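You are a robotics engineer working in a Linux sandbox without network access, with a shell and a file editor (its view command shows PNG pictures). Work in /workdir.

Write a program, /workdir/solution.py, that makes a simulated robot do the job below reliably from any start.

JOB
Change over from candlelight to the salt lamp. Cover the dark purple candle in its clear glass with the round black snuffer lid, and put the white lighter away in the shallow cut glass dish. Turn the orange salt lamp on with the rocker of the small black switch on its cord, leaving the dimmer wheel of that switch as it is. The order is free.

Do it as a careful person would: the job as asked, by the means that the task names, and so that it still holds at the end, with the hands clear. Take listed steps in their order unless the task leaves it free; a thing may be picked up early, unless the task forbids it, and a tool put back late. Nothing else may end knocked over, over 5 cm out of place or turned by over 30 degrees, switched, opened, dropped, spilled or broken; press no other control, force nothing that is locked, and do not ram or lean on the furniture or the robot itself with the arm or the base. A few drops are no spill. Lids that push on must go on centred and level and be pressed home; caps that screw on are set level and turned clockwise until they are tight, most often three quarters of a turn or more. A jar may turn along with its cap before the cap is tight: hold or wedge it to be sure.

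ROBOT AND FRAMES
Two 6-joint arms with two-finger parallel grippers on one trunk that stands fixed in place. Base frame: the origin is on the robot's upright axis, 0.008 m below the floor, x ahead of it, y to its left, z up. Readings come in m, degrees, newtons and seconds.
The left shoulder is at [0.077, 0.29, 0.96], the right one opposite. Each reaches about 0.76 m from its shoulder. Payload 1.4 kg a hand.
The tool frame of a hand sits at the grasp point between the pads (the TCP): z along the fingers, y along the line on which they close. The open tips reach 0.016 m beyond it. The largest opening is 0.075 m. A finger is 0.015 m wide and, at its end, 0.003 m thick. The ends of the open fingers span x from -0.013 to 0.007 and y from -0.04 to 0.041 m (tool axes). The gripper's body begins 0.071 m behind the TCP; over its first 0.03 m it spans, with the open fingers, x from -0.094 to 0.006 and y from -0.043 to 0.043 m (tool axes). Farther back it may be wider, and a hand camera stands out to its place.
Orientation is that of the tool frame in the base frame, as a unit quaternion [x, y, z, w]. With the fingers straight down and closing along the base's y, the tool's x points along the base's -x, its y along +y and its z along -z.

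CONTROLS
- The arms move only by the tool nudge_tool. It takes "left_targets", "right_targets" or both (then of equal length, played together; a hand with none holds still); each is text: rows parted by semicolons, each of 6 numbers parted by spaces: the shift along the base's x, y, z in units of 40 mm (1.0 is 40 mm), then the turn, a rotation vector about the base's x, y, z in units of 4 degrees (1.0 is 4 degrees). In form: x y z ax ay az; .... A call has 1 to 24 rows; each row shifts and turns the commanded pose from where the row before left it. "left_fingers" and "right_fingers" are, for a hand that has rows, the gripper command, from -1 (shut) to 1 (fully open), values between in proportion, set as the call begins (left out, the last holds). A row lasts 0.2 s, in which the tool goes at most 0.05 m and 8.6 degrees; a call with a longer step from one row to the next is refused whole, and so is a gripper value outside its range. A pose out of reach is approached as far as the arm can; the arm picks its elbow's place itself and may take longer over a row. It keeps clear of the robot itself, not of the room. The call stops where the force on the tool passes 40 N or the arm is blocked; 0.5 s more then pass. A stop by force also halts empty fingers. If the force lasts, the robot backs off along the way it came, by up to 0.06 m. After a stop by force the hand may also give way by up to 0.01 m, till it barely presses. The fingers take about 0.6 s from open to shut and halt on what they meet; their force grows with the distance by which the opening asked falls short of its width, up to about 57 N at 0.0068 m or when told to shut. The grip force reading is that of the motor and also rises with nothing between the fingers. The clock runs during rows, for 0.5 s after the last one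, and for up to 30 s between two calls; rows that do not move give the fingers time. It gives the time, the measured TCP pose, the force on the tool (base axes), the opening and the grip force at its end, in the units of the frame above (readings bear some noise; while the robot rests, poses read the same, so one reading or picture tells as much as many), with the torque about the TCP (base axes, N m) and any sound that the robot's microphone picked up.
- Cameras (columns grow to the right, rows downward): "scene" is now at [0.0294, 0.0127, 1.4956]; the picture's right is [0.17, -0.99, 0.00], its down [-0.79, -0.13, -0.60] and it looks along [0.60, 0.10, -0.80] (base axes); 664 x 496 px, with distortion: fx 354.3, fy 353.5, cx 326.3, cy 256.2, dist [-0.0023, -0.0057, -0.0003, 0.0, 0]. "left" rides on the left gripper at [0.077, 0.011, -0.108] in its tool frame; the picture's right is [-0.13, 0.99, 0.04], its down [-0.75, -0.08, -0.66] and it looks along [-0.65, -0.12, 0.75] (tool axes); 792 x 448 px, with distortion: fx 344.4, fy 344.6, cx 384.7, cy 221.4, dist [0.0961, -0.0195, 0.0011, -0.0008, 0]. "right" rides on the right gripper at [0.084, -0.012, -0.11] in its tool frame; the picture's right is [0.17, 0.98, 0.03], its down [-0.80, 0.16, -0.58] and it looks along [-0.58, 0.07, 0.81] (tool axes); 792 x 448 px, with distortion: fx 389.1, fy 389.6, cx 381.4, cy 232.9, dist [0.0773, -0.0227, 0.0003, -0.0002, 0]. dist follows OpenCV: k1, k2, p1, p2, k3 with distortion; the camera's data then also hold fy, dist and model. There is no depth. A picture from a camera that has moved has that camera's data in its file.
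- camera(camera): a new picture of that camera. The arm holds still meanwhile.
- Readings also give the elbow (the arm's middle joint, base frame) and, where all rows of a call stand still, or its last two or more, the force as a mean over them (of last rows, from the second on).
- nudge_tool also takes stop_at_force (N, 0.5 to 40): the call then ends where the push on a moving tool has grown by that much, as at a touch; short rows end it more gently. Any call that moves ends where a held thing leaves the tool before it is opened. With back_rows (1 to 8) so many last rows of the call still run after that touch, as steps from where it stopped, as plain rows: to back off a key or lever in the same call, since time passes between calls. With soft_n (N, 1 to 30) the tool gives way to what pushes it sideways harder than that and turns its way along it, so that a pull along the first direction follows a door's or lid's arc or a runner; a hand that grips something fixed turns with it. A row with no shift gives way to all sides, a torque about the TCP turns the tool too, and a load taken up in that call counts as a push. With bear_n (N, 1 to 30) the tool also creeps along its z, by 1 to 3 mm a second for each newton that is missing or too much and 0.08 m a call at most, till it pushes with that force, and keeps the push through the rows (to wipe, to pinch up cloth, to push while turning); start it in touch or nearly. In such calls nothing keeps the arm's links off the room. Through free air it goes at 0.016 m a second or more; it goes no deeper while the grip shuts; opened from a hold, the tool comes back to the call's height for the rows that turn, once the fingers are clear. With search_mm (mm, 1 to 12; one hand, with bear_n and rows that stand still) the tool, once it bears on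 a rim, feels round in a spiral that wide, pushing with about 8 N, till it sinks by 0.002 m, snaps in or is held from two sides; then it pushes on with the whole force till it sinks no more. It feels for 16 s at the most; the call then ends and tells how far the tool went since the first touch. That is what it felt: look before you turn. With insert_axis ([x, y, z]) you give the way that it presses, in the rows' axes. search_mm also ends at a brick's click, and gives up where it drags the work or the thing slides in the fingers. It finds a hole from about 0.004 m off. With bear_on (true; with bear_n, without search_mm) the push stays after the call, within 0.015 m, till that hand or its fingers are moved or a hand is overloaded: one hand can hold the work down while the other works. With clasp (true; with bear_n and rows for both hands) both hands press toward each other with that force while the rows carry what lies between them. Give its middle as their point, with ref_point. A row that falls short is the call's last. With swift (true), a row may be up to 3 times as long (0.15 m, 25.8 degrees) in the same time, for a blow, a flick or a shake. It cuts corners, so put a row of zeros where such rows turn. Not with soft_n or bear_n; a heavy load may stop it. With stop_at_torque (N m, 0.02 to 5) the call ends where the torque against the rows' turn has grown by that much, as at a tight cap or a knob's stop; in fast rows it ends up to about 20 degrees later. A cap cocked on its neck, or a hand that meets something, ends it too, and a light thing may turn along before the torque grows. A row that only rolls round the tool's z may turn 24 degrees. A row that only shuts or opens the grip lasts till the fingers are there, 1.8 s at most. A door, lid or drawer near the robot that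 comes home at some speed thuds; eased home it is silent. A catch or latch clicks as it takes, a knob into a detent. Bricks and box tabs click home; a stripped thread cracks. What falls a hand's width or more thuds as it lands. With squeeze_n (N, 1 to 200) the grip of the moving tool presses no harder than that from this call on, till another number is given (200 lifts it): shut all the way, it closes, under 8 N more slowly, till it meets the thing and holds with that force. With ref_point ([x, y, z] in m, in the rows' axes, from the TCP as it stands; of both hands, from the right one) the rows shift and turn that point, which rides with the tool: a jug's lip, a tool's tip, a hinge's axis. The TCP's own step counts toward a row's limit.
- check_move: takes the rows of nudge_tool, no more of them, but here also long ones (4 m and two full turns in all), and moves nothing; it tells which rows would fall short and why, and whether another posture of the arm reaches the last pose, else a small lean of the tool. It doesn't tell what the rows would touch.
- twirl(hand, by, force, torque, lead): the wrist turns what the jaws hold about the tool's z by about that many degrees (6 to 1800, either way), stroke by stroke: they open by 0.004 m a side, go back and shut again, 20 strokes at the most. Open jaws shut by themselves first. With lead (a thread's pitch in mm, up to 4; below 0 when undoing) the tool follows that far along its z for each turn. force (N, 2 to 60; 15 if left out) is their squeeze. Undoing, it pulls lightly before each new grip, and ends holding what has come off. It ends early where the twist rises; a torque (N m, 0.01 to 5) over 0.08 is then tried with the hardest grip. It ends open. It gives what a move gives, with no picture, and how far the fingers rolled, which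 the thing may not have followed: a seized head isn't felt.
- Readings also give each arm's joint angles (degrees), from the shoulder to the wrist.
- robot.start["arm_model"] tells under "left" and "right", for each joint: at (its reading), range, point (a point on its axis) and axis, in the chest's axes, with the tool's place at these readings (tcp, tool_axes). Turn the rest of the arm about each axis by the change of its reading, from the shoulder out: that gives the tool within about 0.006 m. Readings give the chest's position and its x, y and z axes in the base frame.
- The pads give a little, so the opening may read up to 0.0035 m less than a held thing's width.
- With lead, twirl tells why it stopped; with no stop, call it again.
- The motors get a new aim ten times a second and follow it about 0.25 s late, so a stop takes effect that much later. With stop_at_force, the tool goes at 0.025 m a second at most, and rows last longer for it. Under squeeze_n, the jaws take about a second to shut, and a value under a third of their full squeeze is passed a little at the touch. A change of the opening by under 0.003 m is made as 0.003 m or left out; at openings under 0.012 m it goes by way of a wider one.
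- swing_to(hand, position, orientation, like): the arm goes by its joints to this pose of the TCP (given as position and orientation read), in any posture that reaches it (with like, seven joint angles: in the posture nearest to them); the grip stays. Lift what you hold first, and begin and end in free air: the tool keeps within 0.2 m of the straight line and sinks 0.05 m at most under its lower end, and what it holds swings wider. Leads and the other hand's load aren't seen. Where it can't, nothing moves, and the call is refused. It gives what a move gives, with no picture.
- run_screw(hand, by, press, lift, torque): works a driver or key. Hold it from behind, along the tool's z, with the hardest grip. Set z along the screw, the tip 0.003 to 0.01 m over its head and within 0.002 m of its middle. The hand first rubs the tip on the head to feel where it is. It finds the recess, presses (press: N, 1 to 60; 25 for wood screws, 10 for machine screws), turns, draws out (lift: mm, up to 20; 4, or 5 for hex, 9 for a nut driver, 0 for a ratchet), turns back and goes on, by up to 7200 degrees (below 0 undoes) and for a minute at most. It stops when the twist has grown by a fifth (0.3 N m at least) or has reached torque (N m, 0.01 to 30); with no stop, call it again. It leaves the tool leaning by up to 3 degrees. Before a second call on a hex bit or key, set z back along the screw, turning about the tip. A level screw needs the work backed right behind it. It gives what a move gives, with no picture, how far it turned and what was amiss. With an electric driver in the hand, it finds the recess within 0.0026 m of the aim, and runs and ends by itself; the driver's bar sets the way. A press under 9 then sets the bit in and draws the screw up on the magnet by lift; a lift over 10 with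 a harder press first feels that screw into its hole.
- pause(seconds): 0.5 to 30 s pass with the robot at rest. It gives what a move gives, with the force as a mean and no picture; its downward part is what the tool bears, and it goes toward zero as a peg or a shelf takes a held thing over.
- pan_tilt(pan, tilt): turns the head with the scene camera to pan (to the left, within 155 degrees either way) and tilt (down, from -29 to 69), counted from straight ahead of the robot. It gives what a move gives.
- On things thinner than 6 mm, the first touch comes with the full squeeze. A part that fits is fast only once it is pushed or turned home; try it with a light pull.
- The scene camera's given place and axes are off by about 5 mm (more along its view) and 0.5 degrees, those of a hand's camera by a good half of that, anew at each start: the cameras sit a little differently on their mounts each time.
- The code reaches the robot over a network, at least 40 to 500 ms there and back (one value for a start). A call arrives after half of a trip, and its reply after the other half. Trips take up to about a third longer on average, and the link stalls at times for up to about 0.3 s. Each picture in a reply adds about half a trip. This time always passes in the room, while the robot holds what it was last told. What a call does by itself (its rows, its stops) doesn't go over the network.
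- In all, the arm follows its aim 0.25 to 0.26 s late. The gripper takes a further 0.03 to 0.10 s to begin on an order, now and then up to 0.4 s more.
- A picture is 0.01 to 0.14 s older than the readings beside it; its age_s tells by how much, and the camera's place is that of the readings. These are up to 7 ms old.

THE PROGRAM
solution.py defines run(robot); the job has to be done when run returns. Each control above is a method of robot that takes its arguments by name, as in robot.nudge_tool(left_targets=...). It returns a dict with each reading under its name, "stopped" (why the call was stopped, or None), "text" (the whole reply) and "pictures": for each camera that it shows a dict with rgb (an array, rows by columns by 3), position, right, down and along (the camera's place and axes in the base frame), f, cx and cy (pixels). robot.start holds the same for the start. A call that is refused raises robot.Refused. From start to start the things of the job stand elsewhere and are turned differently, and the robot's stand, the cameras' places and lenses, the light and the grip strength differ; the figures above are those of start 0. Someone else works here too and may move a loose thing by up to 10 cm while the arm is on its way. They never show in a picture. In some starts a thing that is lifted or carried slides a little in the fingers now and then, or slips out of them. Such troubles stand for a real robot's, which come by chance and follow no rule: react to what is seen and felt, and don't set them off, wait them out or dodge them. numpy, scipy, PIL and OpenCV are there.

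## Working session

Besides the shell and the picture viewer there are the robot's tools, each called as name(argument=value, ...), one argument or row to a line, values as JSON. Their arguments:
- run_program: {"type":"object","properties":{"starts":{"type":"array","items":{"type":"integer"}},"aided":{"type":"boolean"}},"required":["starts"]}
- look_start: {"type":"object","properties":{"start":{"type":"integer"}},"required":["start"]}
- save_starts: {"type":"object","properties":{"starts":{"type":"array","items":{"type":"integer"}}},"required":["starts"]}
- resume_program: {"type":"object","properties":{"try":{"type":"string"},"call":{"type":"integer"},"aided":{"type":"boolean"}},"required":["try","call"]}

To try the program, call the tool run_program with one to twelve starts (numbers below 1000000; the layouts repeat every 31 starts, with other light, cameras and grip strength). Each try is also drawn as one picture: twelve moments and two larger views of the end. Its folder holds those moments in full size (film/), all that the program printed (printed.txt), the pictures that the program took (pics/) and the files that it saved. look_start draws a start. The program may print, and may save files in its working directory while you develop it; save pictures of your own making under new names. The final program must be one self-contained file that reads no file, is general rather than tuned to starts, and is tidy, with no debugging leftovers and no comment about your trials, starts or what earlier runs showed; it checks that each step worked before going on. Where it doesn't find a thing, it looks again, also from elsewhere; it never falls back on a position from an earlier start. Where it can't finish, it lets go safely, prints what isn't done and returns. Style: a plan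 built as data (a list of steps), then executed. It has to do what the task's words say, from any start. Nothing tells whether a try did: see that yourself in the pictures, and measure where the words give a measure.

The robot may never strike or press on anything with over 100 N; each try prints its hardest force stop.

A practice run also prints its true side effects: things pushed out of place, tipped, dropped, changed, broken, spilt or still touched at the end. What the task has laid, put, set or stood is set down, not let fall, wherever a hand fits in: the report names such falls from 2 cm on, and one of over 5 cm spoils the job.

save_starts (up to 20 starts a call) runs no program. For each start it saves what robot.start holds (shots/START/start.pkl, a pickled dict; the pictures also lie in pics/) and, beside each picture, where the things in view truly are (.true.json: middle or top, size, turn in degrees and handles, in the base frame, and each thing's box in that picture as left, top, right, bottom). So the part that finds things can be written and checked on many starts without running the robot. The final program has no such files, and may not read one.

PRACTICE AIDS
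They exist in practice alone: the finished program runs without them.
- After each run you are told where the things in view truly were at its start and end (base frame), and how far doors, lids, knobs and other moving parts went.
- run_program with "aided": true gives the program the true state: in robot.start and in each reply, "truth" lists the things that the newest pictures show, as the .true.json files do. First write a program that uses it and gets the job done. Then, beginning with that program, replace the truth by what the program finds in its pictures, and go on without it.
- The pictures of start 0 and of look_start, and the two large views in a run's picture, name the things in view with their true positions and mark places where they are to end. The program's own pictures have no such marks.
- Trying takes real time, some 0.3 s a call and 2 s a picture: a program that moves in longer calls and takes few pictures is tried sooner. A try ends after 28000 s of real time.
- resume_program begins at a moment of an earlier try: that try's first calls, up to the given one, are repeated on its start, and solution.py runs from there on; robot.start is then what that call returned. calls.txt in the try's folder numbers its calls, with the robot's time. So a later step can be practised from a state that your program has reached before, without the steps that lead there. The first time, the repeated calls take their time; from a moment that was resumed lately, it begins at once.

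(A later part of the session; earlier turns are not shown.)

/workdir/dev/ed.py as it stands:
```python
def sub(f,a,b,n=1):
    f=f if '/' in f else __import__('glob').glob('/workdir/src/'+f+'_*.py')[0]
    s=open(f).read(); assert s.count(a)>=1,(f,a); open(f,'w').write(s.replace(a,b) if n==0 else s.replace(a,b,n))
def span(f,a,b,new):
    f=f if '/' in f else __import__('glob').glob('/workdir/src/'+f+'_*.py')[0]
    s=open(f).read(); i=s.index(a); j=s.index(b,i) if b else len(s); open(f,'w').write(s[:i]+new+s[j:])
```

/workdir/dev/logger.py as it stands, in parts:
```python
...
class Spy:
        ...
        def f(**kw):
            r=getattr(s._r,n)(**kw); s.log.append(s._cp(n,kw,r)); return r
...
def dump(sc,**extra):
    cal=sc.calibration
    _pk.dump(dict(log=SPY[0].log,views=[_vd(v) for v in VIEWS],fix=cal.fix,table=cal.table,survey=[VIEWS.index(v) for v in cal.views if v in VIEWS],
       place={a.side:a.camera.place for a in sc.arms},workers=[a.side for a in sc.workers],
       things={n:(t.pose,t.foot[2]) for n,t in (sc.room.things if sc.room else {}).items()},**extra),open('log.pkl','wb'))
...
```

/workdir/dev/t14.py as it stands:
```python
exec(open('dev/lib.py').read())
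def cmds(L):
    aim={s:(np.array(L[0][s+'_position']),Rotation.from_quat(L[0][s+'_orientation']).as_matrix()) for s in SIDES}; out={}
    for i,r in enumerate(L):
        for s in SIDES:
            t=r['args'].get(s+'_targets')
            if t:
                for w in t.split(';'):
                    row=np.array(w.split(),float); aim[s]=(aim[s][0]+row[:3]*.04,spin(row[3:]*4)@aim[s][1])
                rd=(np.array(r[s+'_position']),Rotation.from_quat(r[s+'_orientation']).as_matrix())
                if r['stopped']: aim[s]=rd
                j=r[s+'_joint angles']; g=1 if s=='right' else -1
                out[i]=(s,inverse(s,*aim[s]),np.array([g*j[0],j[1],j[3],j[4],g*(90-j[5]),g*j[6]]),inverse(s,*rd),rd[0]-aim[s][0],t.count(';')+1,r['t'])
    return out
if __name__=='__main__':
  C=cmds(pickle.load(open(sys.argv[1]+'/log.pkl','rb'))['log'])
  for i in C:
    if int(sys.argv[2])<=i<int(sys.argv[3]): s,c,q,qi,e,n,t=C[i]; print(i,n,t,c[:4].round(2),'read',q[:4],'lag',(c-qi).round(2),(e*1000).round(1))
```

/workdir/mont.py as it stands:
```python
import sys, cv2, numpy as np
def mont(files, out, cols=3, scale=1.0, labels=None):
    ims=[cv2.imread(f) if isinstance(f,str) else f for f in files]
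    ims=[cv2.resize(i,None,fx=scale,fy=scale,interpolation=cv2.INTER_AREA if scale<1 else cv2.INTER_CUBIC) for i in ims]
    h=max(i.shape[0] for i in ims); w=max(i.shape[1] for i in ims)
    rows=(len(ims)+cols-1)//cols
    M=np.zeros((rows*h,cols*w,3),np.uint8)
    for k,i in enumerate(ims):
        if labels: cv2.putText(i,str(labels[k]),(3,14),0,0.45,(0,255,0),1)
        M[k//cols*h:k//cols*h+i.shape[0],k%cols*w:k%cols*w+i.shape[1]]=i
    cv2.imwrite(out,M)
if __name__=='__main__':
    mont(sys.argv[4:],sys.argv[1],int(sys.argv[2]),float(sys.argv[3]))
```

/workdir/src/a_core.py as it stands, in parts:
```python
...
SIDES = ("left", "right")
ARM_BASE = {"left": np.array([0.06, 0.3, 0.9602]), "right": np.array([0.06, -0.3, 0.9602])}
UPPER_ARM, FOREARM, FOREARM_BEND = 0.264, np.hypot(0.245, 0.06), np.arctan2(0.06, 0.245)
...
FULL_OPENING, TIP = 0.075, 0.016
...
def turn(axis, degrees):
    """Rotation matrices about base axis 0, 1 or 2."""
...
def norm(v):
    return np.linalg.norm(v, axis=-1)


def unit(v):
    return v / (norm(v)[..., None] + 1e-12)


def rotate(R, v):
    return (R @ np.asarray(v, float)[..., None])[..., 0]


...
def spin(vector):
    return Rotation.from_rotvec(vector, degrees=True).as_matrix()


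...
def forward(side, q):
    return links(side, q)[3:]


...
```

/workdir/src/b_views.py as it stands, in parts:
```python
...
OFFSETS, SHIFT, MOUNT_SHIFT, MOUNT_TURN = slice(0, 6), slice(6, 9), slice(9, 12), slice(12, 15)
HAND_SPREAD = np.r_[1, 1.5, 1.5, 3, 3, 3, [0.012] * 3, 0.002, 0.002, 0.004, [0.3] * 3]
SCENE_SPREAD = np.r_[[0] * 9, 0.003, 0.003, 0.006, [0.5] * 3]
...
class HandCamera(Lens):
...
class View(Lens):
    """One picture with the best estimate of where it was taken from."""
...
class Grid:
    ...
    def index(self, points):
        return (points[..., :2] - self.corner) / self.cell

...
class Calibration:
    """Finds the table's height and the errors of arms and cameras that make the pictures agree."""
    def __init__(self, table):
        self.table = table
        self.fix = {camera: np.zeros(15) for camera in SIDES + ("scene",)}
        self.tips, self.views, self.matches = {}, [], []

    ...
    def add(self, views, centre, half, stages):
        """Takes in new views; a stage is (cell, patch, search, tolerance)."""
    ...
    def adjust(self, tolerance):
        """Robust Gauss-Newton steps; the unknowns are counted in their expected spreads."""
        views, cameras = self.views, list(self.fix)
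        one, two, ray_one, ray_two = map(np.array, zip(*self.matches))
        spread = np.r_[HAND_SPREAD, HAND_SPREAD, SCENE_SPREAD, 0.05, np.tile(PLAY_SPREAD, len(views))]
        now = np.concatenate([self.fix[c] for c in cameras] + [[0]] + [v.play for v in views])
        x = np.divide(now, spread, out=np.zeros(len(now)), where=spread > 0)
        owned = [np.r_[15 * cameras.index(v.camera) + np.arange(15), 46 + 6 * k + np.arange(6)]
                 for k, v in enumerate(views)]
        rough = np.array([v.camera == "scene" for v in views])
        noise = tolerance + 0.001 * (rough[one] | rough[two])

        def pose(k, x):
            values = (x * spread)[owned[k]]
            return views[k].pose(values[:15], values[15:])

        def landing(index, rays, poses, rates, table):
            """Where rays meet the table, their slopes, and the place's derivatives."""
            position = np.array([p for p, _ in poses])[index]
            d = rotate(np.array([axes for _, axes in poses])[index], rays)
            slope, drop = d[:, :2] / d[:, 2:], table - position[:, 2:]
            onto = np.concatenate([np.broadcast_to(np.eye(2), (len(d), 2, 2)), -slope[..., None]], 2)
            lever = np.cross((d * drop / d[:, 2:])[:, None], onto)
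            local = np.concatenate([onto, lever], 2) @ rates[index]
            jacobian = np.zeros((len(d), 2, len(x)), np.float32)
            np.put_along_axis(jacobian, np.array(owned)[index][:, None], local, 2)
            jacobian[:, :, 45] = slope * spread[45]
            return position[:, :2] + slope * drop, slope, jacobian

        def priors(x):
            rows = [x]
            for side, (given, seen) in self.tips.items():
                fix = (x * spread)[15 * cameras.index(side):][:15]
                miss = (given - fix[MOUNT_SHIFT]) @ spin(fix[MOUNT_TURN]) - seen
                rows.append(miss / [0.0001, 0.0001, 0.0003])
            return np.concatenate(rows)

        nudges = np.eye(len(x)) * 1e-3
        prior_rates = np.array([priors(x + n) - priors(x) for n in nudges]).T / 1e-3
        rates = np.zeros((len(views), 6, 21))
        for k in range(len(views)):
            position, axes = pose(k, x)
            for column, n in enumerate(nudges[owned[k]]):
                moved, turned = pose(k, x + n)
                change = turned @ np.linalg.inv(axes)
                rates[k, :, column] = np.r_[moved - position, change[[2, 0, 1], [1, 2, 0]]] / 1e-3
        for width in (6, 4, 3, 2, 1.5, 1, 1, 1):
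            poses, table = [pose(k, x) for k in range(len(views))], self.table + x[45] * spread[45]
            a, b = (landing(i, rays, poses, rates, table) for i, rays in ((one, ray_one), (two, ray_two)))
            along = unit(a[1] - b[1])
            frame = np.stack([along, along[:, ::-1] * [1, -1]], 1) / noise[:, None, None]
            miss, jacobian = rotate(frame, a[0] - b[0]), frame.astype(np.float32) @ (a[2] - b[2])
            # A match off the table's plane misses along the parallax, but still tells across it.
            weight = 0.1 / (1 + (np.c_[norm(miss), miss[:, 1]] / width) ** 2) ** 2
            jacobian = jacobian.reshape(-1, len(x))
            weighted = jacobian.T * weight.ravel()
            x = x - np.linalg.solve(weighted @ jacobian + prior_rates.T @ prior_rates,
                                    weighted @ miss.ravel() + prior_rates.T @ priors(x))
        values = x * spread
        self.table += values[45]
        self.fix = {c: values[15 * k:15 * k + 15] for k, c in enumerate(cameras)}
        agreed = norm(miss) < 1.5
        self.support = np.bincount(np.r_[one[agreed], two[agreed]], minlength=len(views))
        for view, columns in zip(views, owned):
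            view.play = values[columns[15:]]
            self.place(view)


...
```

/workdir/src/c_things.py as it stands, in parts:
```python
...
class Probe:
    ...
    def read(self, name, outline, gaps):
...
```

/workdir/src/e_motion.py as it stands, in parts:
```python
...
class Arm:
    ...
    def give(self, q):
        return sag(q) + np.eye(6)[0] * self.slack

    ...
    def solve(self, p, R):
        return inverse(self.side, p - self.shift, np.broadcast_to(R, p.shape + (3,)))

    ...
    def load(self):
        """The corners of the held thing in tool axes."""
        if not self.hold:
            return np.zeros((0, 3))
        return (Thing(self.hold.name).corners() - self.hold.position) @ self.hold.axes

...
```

```bash
cd /workdir && python3 - <<'E'
exec(open('/workdir/dev/ed.py').read())
sub('b','''{camera: np.zeros(15) for''','''{camera: np.zeros(len(HAND_SPREAD)) for''')
sub('b','''        views, cameras = self.views, list(self.fix)
''','''        views, cameras = self.views, list(self.fix)
        fixes = dict(zip(cameras, np.arange(3 * len(HAND_SPREAD)).reshape(3, -1)))
        level = 3 * len(HAND_SPREAD)
''')
sub('b','''        owned = [np.r_[15 * cameras.index(v.camera) + np.arange(15), 46 + 6 * k + np.arange(6)]
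                 for k, v in enumerate(views)]''','''        owned = [np.r_[fixes[v.camera], level + 1 + 6 * k + np.arange(6)] for k, v in enumerate(views)]''')
sub('b',"values[:15], values[15:]","values[:-6], values[-6:]")
sub('b',"jacobian[:, :, 45] = slope * spread[45]","jacobian[:, :, level] = slope * spread[level]")
sub('b',"(x * spread)[15 * cameras.index(side):][:15]","(x * spread)[fixes[side]]")
sub('b',"np.zeros((len(views), 6, 21))","np.zeros((len(views), 6, len(owned[0])))")
sub('b',"x[45] * spread[45]","x[level] * spread[level]")
sub('b',"values[45]","values[level]")
sub('b',"{c: values[15 * k:15 * k + 15] for k, c in enumerate(cameras)}","{camera: values[columns] for camera, columns in fixes.items()}")
sub('b',"values[columns[15:]]","values[columns[-6:]]")
E
cat dev/fiterr.py | head -40; python3 - <<'E'
import pickle
d=pickle.load(open('/workdir/runs/021_start4/log.pkl','rb')); r=d['log'][d['views'][16]['ncall']]; print(r['truth'][:2]); print([ (r['chest position'],r['chest axes']) for r in d['log'][30:44:6] if 'chest axes' in r])
E
```

```text
import sys; sys.path.insert(0,'dev')
from base1 import *
from scipy.optimize import least_squares
def chain(side,q):
    P=[];A=[]
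    R=rot('z',q[0]); P.append(BASE[side]);A.append(R[:,2]); p=BASE[side]+R@[.02,0,0]
    P.append(p);A.append(R[:,1]); R=R@rot('y',q[1]); p=p+R@[0,0,.264]
    P.append(p);A.append(R[:,1]); R=R@rot('y',q[2]-90); p=p+R@[.245,0,.06]
    P.append(p);A.append(R[:,1]); R=R@rot('y',q[3]); p=p+R@[.074,0,0]
    P.append(p);A.append(R[:,2]); R=R@rot('z',q[4])@rot('y',90)@rot('z',q[5])
    P.append(p);A.append(R[:,2])
    C=[P[0],(P[1]+P[2])/2,(P[2]+P[3])/2,(P[3]+P[4])/2,P[4]+.02*R[:,2],P[4]+.08*R[:,2]]; M=[.15,1.47,.98,.47,.4,.55]
    tau=[sum(np.dot(np.cross(C[k]-P[j],[0,0,-9.81*M[k]]),A[j]) for k in range(j,6)) for j in range(6)]
    return np.array(tau)
for run in sys.argv[1:]:
    L=pickle.load(open(run+'/log.pkl','rb'))
    D=[];last=None
    for r in L:
        if r['tag'] not in('pose','small'): continue
        side=r['side']; p=np.array(r[side+'_position']); R=Rot.from_quat(r[side+'_orientation']).as_matrix(); q=ik(side,p,R)[1]
        j=r[side+'_joint angles']; sg=1 if side=='right' else -1
        qr=np.array([sg*j[0],j[1],j[3],j[4],sg*(90-j[5]),sg*j[6]])
        t=[t for t in r['truth'] if t['name']=='lighter']; bt=[t for t in r['truth'] if t['name']=='lighter button']
        if t and bt and last is not None: D.append((qr,np.array(t[0]['centre']),np.array(bt[0]['axis']),np.sign(qr-last)*(abs(qr-last)>.5),chain(side,qr),t[0]['tilt'],r['tag'],q-qr,p,R))
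        last=qr
    print(run,len(D),'ik-vs-read',np.abs([d[7] for d in D]).max(0))
    def res(x,use):
        out=[]
        for q,c,ax,sg,tau,tilt,*_ in D:
            p,R=fk(side,q+use[0]*x[6:12]+use[1]*x[12:18]*tau+use[2]*x[18:24]*sg+use[3]*x[24:30]*np.tanh(tau/.05))
            Rl=R@Rot.from_rotvec(x[3:6]).as_matrix()@R0
            out.append(np.r_[(p+R@x[:3]+use[4]*x[30:33]-c)*1000,(Rl[:,0]-ax)*57,np.degrees(np.arccos(Rl[2,2]))-tilt])
        return np.array(out)
    s=np.sign((D[0][9].T@D[0][2])[0]); R0=np.diag([s,-s,-1.])
    for use in [(0,0,0,0,0),(1,0,0,0,0),(1,1,0,0,0),(1,1,0,0,1),(1,1,1,0,1),(1,1,0,1,1),(1,1,1,1,1)]:
        f=least_squares(lambda x:np.r_[res(x,use).ravel(),x[6:30]*.1],np.zeros(33),loss='soft_l1'); e=res(f.x,use)
        print(use,'rms',np.sqrt((e**2).mean(0)).round(2)); print('    ',f.x[:3].round(4),np.degrees(f.x[3:6]).round(1),'off',f.x[6:12].round(2),'flex',f.x[12:18].round(2),'bl',f.x[18:24].round(2),'gbl',f.x[24:30].round(2),f.x[30:].round(4))
[{'name': 'candle snuffer lid', 'centre': [0.497, -0.033, 0.765], 'size': [0.064, 0.064, 0.026], 'yaw': -131.0, 'tilt': 0, 'foot_top_z': [0.752, 0.778]}, {'name': 'glass candle', 'centre': [0.591, -0.116, 0.79], 'size': [0.058, 0.058, 0.076], 'yaw': -129.0, 'tilt': 0, 'foot_top_z': [0.752, 0.828]}]
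[([-0.0001, -0.0001, 0.9601], [[1.0, 0.0, 0.0], [0.0, 1.0, 0.0], [0.0, 0.0, 1.0]]), ([-0.0001, -0.0001, 0.9601], [[1.0, 0.0, 0.0], [0.0, 1.0, 0.0], [0.0, 0.0, 1.0]])]
```

```bash
cd /workdir && cat > dev/t22.py <<'E'
exec(open('dev/lib.py').read())
# cache matches of many views
run=sys.argv[1]; sc=load('runs/'+run); cal=sc.calibration; cen=np.mean([np.r_[sc.d['things'][n][0][:2],sc.table] for n in('lamp','candle','dish')],0)
PLAY_SPREAD=np.array([.4,.2,.2,.3,.3,.3]); cal.views=[]; ks=list(sc.d['survey']); rest=[k for k,v in enumerate(sc.V) if k>ks[-1] and v.camera!='scene']
ks+=[rest[i] for i in np.unique(np.linspace(0,len(rest)-1,36).astype(int))]
cal.add([sc.V[k] for k in ks],cen,.3,[(0.002,12,12,0.003),(0.002,10,8,0.002),(0.001,12,6,0.0008)])
for v in cal.views: v.rgb=v.free=v.light=None
pickle.dump((ks,[v.__dict__ for v in cal.views],cal.matches,cal.fix,cal.table,cal.support,sc.T['glass candle']['foot_top_z'][0],{s:(([0,0,TIP]-HandCamera(sc.log[0],s).place)@a.camera.axes,([0,0,TIP]-a.camera.place)@a.camera.axes) for s,a in zip(SIDES,sc.arms) if s in sc.d['workers']}),open('dev/m_'+run+'.pkl','wb')); print(run,len(cal.matches))
E
cat > dev/t23.py <<'E'
exec(open('dev/lib.py').read())
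np.set_printoptions(precision=2,linewidth=220)
G=dict(sag=(slice(15,18),[.05,.05,.3]),gain=(slice(18,24),[1]*6),twist=(slice(24,33),[.5]*9),length=(slice(33,39),[.003]*6),back=(slice(39,40),[1]),sag5=(slice(40,42),[.5,.5]))
def torques(q):
    sl=np.radians(np.cumsum(q[1:4])-[90,104,90]); return np.cumsum((np.cos(sl)*[8.1,4.7,1.4])[::-1])[::-1]
def chain(side,q,f):
    t=f[24:33]; l=f[33:39]
    R=turn(0,t[0])@turn(1,t[1])@turn(2,q[0]); p=ARM_BASE[side]+R@[.02,l[5],0]
    R=R@turn(0,t[2])@turn(1,q[1]); p=p+R@[0,0,UPPER_ARM+l[0]]
    R=R@turn(0,t[3])@turn(2,t[4])@turn(1,q[2]-90); p=p+R@[.245+l[1],0,.06]
    R=R@turn(0,t[5])@turn(2,t[6])@turn(1,q[3]); p=p+R@[.074+l[2],0,l[3]]
    R=R@turn(0,t[7])@turn(2,q[4])@turn(1,90+t[8])@turn(2,q[5]); return p+R@[.044,l[4],.1663],R
def pose(self,fix,play):
    position, axes = self.given; position, axes = position + axes @ fix[MOUNT_SHIFT], axes @ spin(fix[MOUNT_TURN])
    if self.joints is None: return position,axes
    q=self.joints; tq=q+self.give+fix[OFFSETS]+play+fix[18:24]*(q-[0,45,60,40,0,0])/57; tq[1:4]+=torques(q)*fix[15:18]; tq[0]+=fix[39]*self.give[0]
    pit=np.radians(q[1:4].sum()-90); tq[4]+=fix[40]*np.sin(pit)*np.sin(np.radians(q[4])); tq[5]+=fix[41]*np.cos(pit)*np.sin(np.radians(q[5]))
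    p0,R0=forward(self.camera,q); p1,R1=chain(self.camera,tq,fix); ch=R1@R0.T
    return p1+fix[SHIFT]+ch@(position-p0),ch@axes
View.pose=pose; H0,S0=HAND_SPREAD,SCENE_SPREAD; PLAY_SPREAD=np.array([.3,.15,.15,.3,.3,.3])
for run in sys.argv[2:]:
  ks,VD,M,fix,table,sup,tz,tips=pickle.load(open('dev/m_'+run+'.pkl','rb'))
  for use in sys.argv[1].split(','):
    HAND_SPREAD=np.r_[H0,np.zeros(27)]; SCENE_SPREAD=np.r_[S0,np.zeros(27)]; use=[u for u in use.split('+') if u in G]
    for u in use: HAND_SPREAD[G[u][0]]=G[u][1]
    cal=Calibration(table); cal.tips=tips; cal.matches=M; cal.fix={c:np.r_[f,np.zeros(27)] for c,f in fix.items()}
    for d in VD: v=View.__new__(View); v.__dict__.update(d); cal.views.append(v)
    cal.adjust(.0008); P=np.array([v.play for v,s in zip(cal.views,cal.support) if s>60 and v.joints is not None])
    print(run[4:],'+'.join(use) or 'base','n',cal.support.sum(),'play',np.sqrt((P**2).mean(0)),'tab%.1f'%((cal.table-tz)*1000),*['%s sh%s '%(s[0],(cal.fix[s][SHIFT]*1000).round())+' '.join(str(cal.fix[s][G[u][0]]*(1000 if u=='length' else 1)) for u in use[-1:]) for s in SIDES],flush=True)
E
export OMP_NUM_THREADS=1; (python3 dev/t22.py 021_start4 & python3 dev/t22.py 021_start30; wait); (python3 dev/t23.py base,back,back+sag,back+gain,back+twist,back+length 021_start4 > o1 & python3 dev/t23.py base,back,back+sag,back+gain,back+twist,back+length 021_start30 > o2; wait); cat o1 o2 | sed 's/  */ /g'
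```

```text
021_start30 27108
021_start4 33819
start4 base n 16900 play [0.15 0.07 0.06 0.22 0.15 0.14] tab-7.4 l sh[ 8. 1. -4.] r sh[-12. -5. 0.] 
start4 back n 16926 play [0.15 0.07 0.06 0.22 0.15 0.15] tab-7.4 l sh[ 7. 1. -4.] [0.62] r sh[-12. -5. 0.] [-0.07]
start4 back+sag n 16928 play [0.15 0.07 0.06 0.22 0.15 0.15] tab-6.8 l sh[ 7. 1. -4.] [-0.03 0.02 0.35] r sh[-12. -5. 1.] [ 0.01 -0. -0.11]
start4 back+gain n 16972 play [0.13 0.07 0.06 0.21 0.12 0.14] tab-4.4 l sh[ 6. 0. -3.] [-0.5 -0.62 -0.81 -0.66 0.13 0.04] r sh[-13. -5. 2.] [-0.18 -0.16 -0.15 0.04 -0.65 -0.01]
start4 back+twist n 17242 play [0.13 0.06 0.06 0.2 0.12 0.1 ] tab-6.2 l sh[ 9. 3. -2.] [ 0.58 -0.33 -0.01 0.29 0.25 -0.07 -0.21 0.39 -0.4 ] r sh[-11. -4. -1.] [-0.01 0.11 0.01 -0.08 0.1 0.09 -0.02 0.18 0.08]
start4 back+length n 17134 play [0.13 0.06 0.06 0.2 0.13 0.13] tab-2.6 l sh[10. -5. -2.] [-4.19 -2.75 -3.38 -0.97 0.25 2.25] r sh[-12. -5. 5.] [-0.58 -1.14 1.32 -1. 0.36 1.26]
start30 base n 14840 play [0.18 0.17 0.05 0.21 0.14 0.13] tab4.7 l sh[-10. -4. 8.] r sh[-18. 1. 3.] 
start30 back n 14846 play [0.17 0.17 0.05 0.21 0.14 0.13] tab4.8 l sh[-10. -4. 8.] [-0.26] r sh[-18. 1. 3.] [-0.53]
start30 back+sag n 15232 play [0.17 0.13 0.04 0.21 0.13 0.13] tab5.1 l sh[-11. -4. 7.] [-0.05 0.01 0.15] r sh[-16. 1. 4.] [ 0.13 0.01 -0.01]
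start30 back+gain n 15374 play [0.17 0.1 0.03 0.2 0.09 0.1 ] tab5.8 l sh[-11. -4. 6.] [-0.02 -0.61 -0.41 -0.32 -0.1 -0.06] r sh[-14. 1. 5.] [ 0.56 1.18 -0.22 0.14 -0.62 -0.09]
start30 back+twist n 15050 play [0.15 0.17 0.05 0.2 0.11 0.11] tab6.3 l sh[-9. -4. 9.] [ 0.27 -0.23 -0.08 0.11 -0.08 0.05 -0.03 -0.06 0.05] r sh[-16. -2. 3.] [-0.21 0.13 -0.66 0.26 0.45 -0.37 -0.22 0.34 0.14]
start30 back+length n 15362 play [0.16 0.09 0.03 0.13 0.11 0.11] tab5.2 l sh[-8. -5. 6.] [-2.62 0.25 -0.4 0.41 -0.45 0.34] r sh[-21. -5. -1.] [12.55 -4.84 -1.76 0.9 0.11 6.22]
```

```bash
cd /workdir && python3 - <<'E'
exec(open('/workdir/dev/ed.py').read())
f='dev/t23.py'
sub(f,"sag5=(slice(40,42),[.5,.5]))","sag5=(slice(40,42),[1,1]),quad=(slice(42,48),[1.5]*6),lag=(slice(48,54),[.3]*6),cube=(slice(54,60),[1.5]*6))")
sub(f,"np.zeros(27)","np.zeros(45)",0)
sub(f,"[.003]*6","[.006]*6")
sub(f,"    pit=np","    u=(q-[0,45,60,40,0,0])/57; tq+=fix[42:48]*np.cos(2*u)/2+fix[54:60]*np.sin(2*u)/2+fix[48:54]*self.lag\n    pit=np")
sub(f,"  for use in","  CM=cmds(pickle.load(open('runs/'+run+'/log.pkl','rb'))['log'])\n  for d in VD:\n    if d['joints'] is not None: c=CM[d['ncall']-1]; d['lag']=np.clip(c[1]-c[3],-2,2)/[.2,.7,1,.7,.3,.3]\n  for use in")
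sub(f,"np.set_printoptions","exec(open('dev/t14.py').read().split('if __name')[0])\nnp.set_printoptions")
E
export OMP_NUM_THREADS=1; U=lag,gain+quad,quad+cube,sag5,length,gain+twist+length,gain+twist+length+quad+cube,gain+twist+length+quad+cube+lag; (python3 dev/t23.py $U 021_start4 > o1 & python3 dev/t23.py $U 021_start30 > o2; wait); cat o1 o2 | sed 's/  */ /g'
```

```text
start4 lag n 16936 play [0.15 0.07 0.06 0.21 0.13 0.13] tab-7.3 l sh[ 7. 1. -4.] [-0.09 0.05 0.2 0.02 0.03 0.06] r sh[-12. -5. 0.] [-0.07 -0.02 -0.03 -0.06 -0.13 0.02]
start4 gain+quad n 16992 play [0.13 0.06 0.04 0.16 0.1 0.13] tab-3.5 l sh[ 5. -0. -3.] [-0.51 -0.12 -2.03 -0.2 -0.97 -0.36] r sh[-13. -5. 3.] [-0.01 -0.04 0.05 -0.15 0.24 0.04]
start4 quad+cube n 17016 play [0.13 0.07 0.04 0.16 0.1 0.14] tab-3.3 l sh[ 5. 0. -3.] [-0.61 -0.85 -1.42 -0.73 0.05 -0.09] r sh[-13. -5. 2.] [-0.31 -0.31 -0.37 -0.02 -0.92 0.08]
start4 sag5 n 16918 play [0.15 0.07 0.06 0.22 0.13 0.13] tab-7.4 l sh[ 8. 1. -4.] [0.39 0.1 ] r sh[-12. -5. 0.] [-0.62 0.02]
start4 length n 17000 play [0.13 0.06 0.06 0.2 0.13 0.13] tab-1.6 l sh[10. -6. -2.] [-4.77 -3.43 -4.03 -1.11 0.25 2.45] r sh[-12. -4. 6.] [-0.94 -1.79 1.42 -0.79 0.33 1.66]
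start4 gain+twist+length n 16958 play [0.1 0.06 0.06 0.19 0.08 0.08] tab-0.0 l sh[12. -3. 0.] [-5.55 -3.1 -3.16 -0.2 0.24 2.68] r sh[-11. -3. 4.] [-0.89 -1.7 1.02 -1.09 0.42 1.38]
start4 gain+twist+length+quad+cube n 17094 play [0.11 0.05 0.03 0.14 0.08 0.08] tab0.9 l sh[10. -3. 1.] [-0.44 -0.41 -0.13 0.13 -0.21 -0.2 ] r sh[-11. -3. 5.] [-0.22 -0.41 -0. -0.33 -0.77 0.03]
start4 gain+twist+length+quad+cube+lag n 17116 play [0.11 0.05 0.03 0.13 0.07 0.07] tab0.9 l sh[10. -3. 1.] [-0.02 0.01 0.04 -0.07 0.03 -0. ] r sh[-11. -3. 5.] [-0. -0.02 -0.03 -0.1 -0.09 0.05]
start30 lag n 14908 play [0.17 0.16 0.06 0.19 0.12 0.12] tab4.2 l sh[-10. -4. 8.] [ 0.03 -0.05 -0.06 -0.07 -0.02 -0.05] r sh[-18. 1. 4.] [-0. -0.07 0.09 0.16 -0.12 -0.03]
start30 gain+quad n 15404 play [0.18 0.1 0.03 0.19 0.08 0.1 ] tab5.5 l sh[-10. -4. 6.] [-0.06 0.01 0.05 0.07 0.32 0.02] r sh[-15. 1. 5.] [-1.17 0.57 1.39 -0.12 -0.75 0.06]
start30 quad+cube n 15404 play [0.18 0.09 0.04 0.19 0.08 0.11] tab5.1 l sh[-10. -4. 5.] [ 0.14 -0.66 -0.42 -0.37 -0.22 -0.17] r sh[-15. 1. 5.] [-0.12 1.58 -0.52 0.12 -0.84 -0.11]
start30 sag5 n 14866 play [0.17 0.17 0.06 0.21 0.1 0.1 ] tab4.7 l sh[-11. -4. 8.] [-0.31 -0.13] r sh[-18. 1. 3.] [-0.8 -0.22]
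start30 length n 15334 play [0.16 0.07 0.03 0.13 0.11 0.11] tab4.6 l sh[-8. -5. 6.] [-2.4 1.04 -0.08 0.54 -0.45 0.41] r sh[-21. -7. -4.] [16.65 -7.81 -1.74 1.86 0.16 8.96]
start30 gain+twist+length n 15528 play [0.13 0.06 0.02 0.12 0.06 0.08] tab7.4 l sh[-7. -5. 6.] [-1.48 0.13 -1.06 -0.5 -0.34 1.25] r sh[-17. -7. -4.] [15.04 -8.47 -2.8 2. 0.07 6.11]
start30 gain+twist+length+quad+cube n 15484 play [0.13 0.06 0.02 0.11 0.05 0.08] tab7.2 l sh[-7. -5. 6.] [ 0.21 -0. -0.13 -0.06 -0.25 -0.05] r sh[-17. -6. -3.] [-0.25 0.73 -0.04 0.04 -0.48 0.05]
start30 gain+twist+length+quad+cube+lag n 15502 play [0.14 0.05 0.02 0.1 0.04 0.08] tab7.7 l sh[-7. -6. 6.] [ 0.04 -0.04 -0.03 -0.05 -0.01 -0.03] r sh[-17. -7. -1.] [-0.03 -0.04 0.01 0.17 -0.05 0.02]
```

```bash
cd /workdir && python3 - <<'E'
s=open('dev/t23.py').read().split("for run in sys.argv[2:]")[0]
s+='''
G.update(focal=(slice(60,61),[.02]),lens=(slice(61,65),[.01,.01,.02,.005]))
def ba(views,M,fix,table,tips,HS,SS,PS,iters=(3,2,1.5,1,1)):
    cams=list(fix); N=len(HS); one,two,r1,r2=map(np.array,zip(*M)); sp=np.r_[HS,HS,SS,.05,np.tile(PS,len(views))]
    now=np.concatenate([fix[c] for c in cams]+[[0]]+[v.play for v in views]); x=np.divide(now,sp,out=np.zeros(len(now)),where=sp>0)
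    ci=np.array([cams.index(v.camera) for v in views]); noise=.0008+.001*((ci[one]==2)|(ci[two]==2))
    def land(x):
        val=x*sp; F=val[:3*N].reshape(3,N); P=val[3*N+1:].reshape(-1,6); ps=[v.pose(F[c],p) for v,c,p in zip(views,ci,P)]; pos=np.array([p for p,_ in ps]); ax=np.array([a for _,a in ps]); out=[]
        for i,r in((one,r1),(two,r2)):
            f=F[ci[i],60:]; u=r[:,:2]/r[:,2:]; u=(u+f[:,1:3])*(1+f[:,:1]+f[:,3:4]*(u**2).sum(1,keepdims=True)+f[:,4:]*[1,-1])
            d=rotate(ax[i],np.c_[u,np.ones(len(u))]); sl=d[:,:2]/d[:,2:]; out+=[pos[i,:2]+sl*(table+val[3*N]-pos[i,2:]),sl]
        pr=[]
        for s,(g,seen) in tips.items():
            f=F[cams.index(s)]; u=seen[:2]/seen[2]; k=1+f[60]+f[63]*.08; pr.append(((g-f[MOUNT_SHIFT])@spin(f[MOUNT_TURN])-np.r_[(u+f[61:63])*k,1]*seen[2]/k)/[.0001,.0001,.0003])
        return out+[np.concatenate(pr)]
    for w in iters:
        a,sa,b,sb,pr=land(x); al=unit(sa-sb); fr=np.stack([al,al[:,::-1]*[1,-1]],1)/noise[:,None,None]; J=np.zeros((len(a),2,len(x))); JP=np.zeros((len(pr),len(x))); n=np.arange(len(a))
        for j in range(N+7):
            cols=np.arange(3)*N+j if j<N else np.array([3*N]*3) if j==N else 3*N+1+6*np.arange(len(views))+j-N-1
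            if not sp[cols].any(): continue
            y=x.copy(); y[cols]+=1e-3; a2,_,b2,_,p2=land(y); cv=cols[ci] if j<=N else cols
            J[n,:,cv[one]]+=(a2-a)/1e-3; J[n,:,cv[two]]-=(b2-b)/1e-3
            if j<N:
                for t,s in enumerate(tips): JP[3*t:3*t+3,cols[cams.index(s)]]=(p2-pr)[3*t:3*t+3]/1e-3
        m=rotate(fr,a-b); J=(fr@J).reshape(-1,len(x)); W=(.3/(1+(np.c_[norm(m),m[:,1]]/w)**2)**2).ravel()
        x=x-np.linalg.solve((J.T*W)@J+JP.T@JP+np.eye(len(x)),(J.T*W)@m.ravel()+JP.T@pr+x)
    val=x*sp; r2_=np.c_[norm(m),m[:,1]]**2
    return dict(zip(cams,val[:3*N].reshape(3,N))),table+val[3*N],val[3*N+1:].reshape(-1,6),(.3*r2_/(1+r2_)).sum(),(x**2).sum()
def setup(run,use):
    ks,VD,M,fix,table,sup,tz,tips=pickle.load(open('dev/m_'+run+'.pkl','rb')); V=[]
    for d in VD: v=View.__new__(View); v.__dict__.update(d); v.lag=0; V.append(v)
    HS=np.r_[H0,np.zeros(50)]; SS=np.r_[S0,np.zeros(50)]
    for u in use:
        HS[G[u][0]]=G[u][1]
        if u in('focal','lens'): SS[G[u][0]]=G[u][1]
    return ks,V,M[::3],{c:np.r_[f,np.zeros(50)] for c,f in fix.items()},table,sup,tz,tips,HS,SS
if __name__=='__main__':
 for run in sys.argv[2:]:
  for use in sys.argv[1].split(','):
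    use=[u for u in use.split('+') if u in G]; ks,V,M,fix,table,sup,tz,tips,HS,SS=setup(run,use)
    F,t,P,c,pc=ba(V,M,fix,table,tips,HS,SS,PLAY_SPREAD); P=P[1:][sup[1:]>60]
    print(run[9:],'+'.join(use) or 'base','cost %.0f+%.0f'%(c,pc),'play',np.sqrt((P**2).mean(0)),'tab%.1f'%((t-tz)*1000),*['%s sh%s '%(s[0],(F[s][SHIFT]*1000).round())+' '.join(str((F[s][G[u][0]]*(1000 if u in('length','focal','lens') else 1)).round(1)) for u in use if u in('length','focal','lens')) for s in SIDES],flush=True)
'''
open('dev/t24.py','w').write(s)
E
export OMP_NUM_THREADS=1; U=base,focal,focal+lens,length,length+twist,focal+lens+length+twist,gain+quad+cube; (python3 dev/t24.py $U 021_start4 > o1 & python3 dev/t24.py $U 021_start30 > o2; wait); cat o1 o2 | sed 's/  */ /g'
```

```text
4 base cost 4345+117 play [0.16 0.07 0.06 0.23 0.15 0.16] tab-7.3 l sh[ 8. -0. -4.] r sh[-12. -6. 0.] 
4 focal cost 4338+119 play [0.16 0.07 0.06 0.23 0.16 0.16] tab-6.5 l sh[ 7. -0. -4.] [-6.8] r sh[-13. -6. 1.] [-2.4]
4 focal+lens cost 4330+115 play [0.15 0.07 0.06 0.22 0.16 0.15] tab-5.0 l sh[ 8. -2. -3.] [-7.] [ 0. -4.8 0. -0.6] r sh[-11. -8. 3.] [-0.5] [ 1.3 3.4 2.3 -0.3]
4 length cost 4321+99 play [0.13 0.06 0.06 0.2 0.13 0.14] tab-2.2 l sh[10. -6. -2.] [-4.7 -3. -3.8 -1.1 0.2 2.3] r sh[-13. -4. 6.] [-1.3 -1.6 1.8 -0.6 0.4 0.7]
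4 length+twist cost 4316+84 play [0.11 0.06 0.05 0.18 0.1 0.1 ] tab-1.9 l sh[11. -3. -1.] [-3.9 -3. -3.2 -0.6 0.1 3.1] r sh[-11. -3. 5.] [-1.2 -1.5 1.3 -1.2 0.4 0.3]
4 focal+lens+length+twist cost 4304+87 play [0.1 0.06 0.05 0.18 0.11 0.09] tab-1.8 l sh[10. -5. -2.] [-5.1] [-0.3 -3.5 0. -0.3] [-3.5 -2.8 -3.8 -0.7 0. 3.3] r sh[-10. -3. 7.] [0.2] [0.1 6.2 1.8 1.5] [-2.5 -3.1 2.9 -0.4 0.4 0.2]
4 gain+quad+cube cost 4329+79 play [0.13 0.07 0.04 0.16 0.1 0.14] tab-3.0 l sh[ 6. -1. -2.] r sh[-14. -5. 2.] 
30 base cost 3474+155 play [0.19 0.17 0.06 0.21 0.14 0.13] tab5.0 l sh[-10. -5. 8.] r sh[-17. 0. 3.] 
30 focal cost 3463+138 play [0.2 0.15 0.05 0.2 0.13 0.13] tab-2.0 l sh[-3. -6. -0.] [-7.8] r sh[-9. -1. -1.] [6.5]
30 focal+lens cost 3451+141 play [0.2 0.15 0.05 0.2 0.15 0.12] tab-0.7 l sh[-1. -6. 0.] [-9.7] [ 1.5 -0.6 -3. -0.8] r sh[-7. -1. 1.] [5.9] [ 0.2 5.6 -1. 1.1]
30 length cost 3432+94 play [0.16 0.08 0.03 0.13 0.12 0.11] tab4.5 l sh[-8. -5. 5.] [-2. 0.8 -0.2 0.9 -0.2 -0.1] r sh[-21. -7. -3.] [16.1 -7.5 -1.6 1.4 0.2 8.6]
30 length+twist cost 3426+84 play [0.13 0.07 0.02 0.13 0.1 0.1 ] tab5.4 l sh[-6. -5. 5.] [-1.9 0.5 -0.7 0.3 -0.2 0.7] r sh[-20. -9. -3.] [16.6 -7.1 -1.7 1.3 0.1 6.1]
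30 focal+lens+length+twist cost 3418+82 play [0.13 0.07 0.02 0.12 0.1 0.09] tab3.3 l sh[ 1. -6. 2.] [-6.2] [ 1.5 1.6 -2.2 -0.3] [-1.7 0.5 -1.4 0.7 -0.2 0.9] r sh[-12. -9. -5.] [-3.6] [ 0.4 0.8 -3.8 0. ] [16.3 -7.5 -2. 1.6 0.2 5.9]
30 gain+quad+cube cost 3440+113 play [0.18 0.1 0.04 0.2 0.08 0.1 ] tab5.6 l sh[-9. -5. 5.] r sh[-15. 0. 6.] 
```

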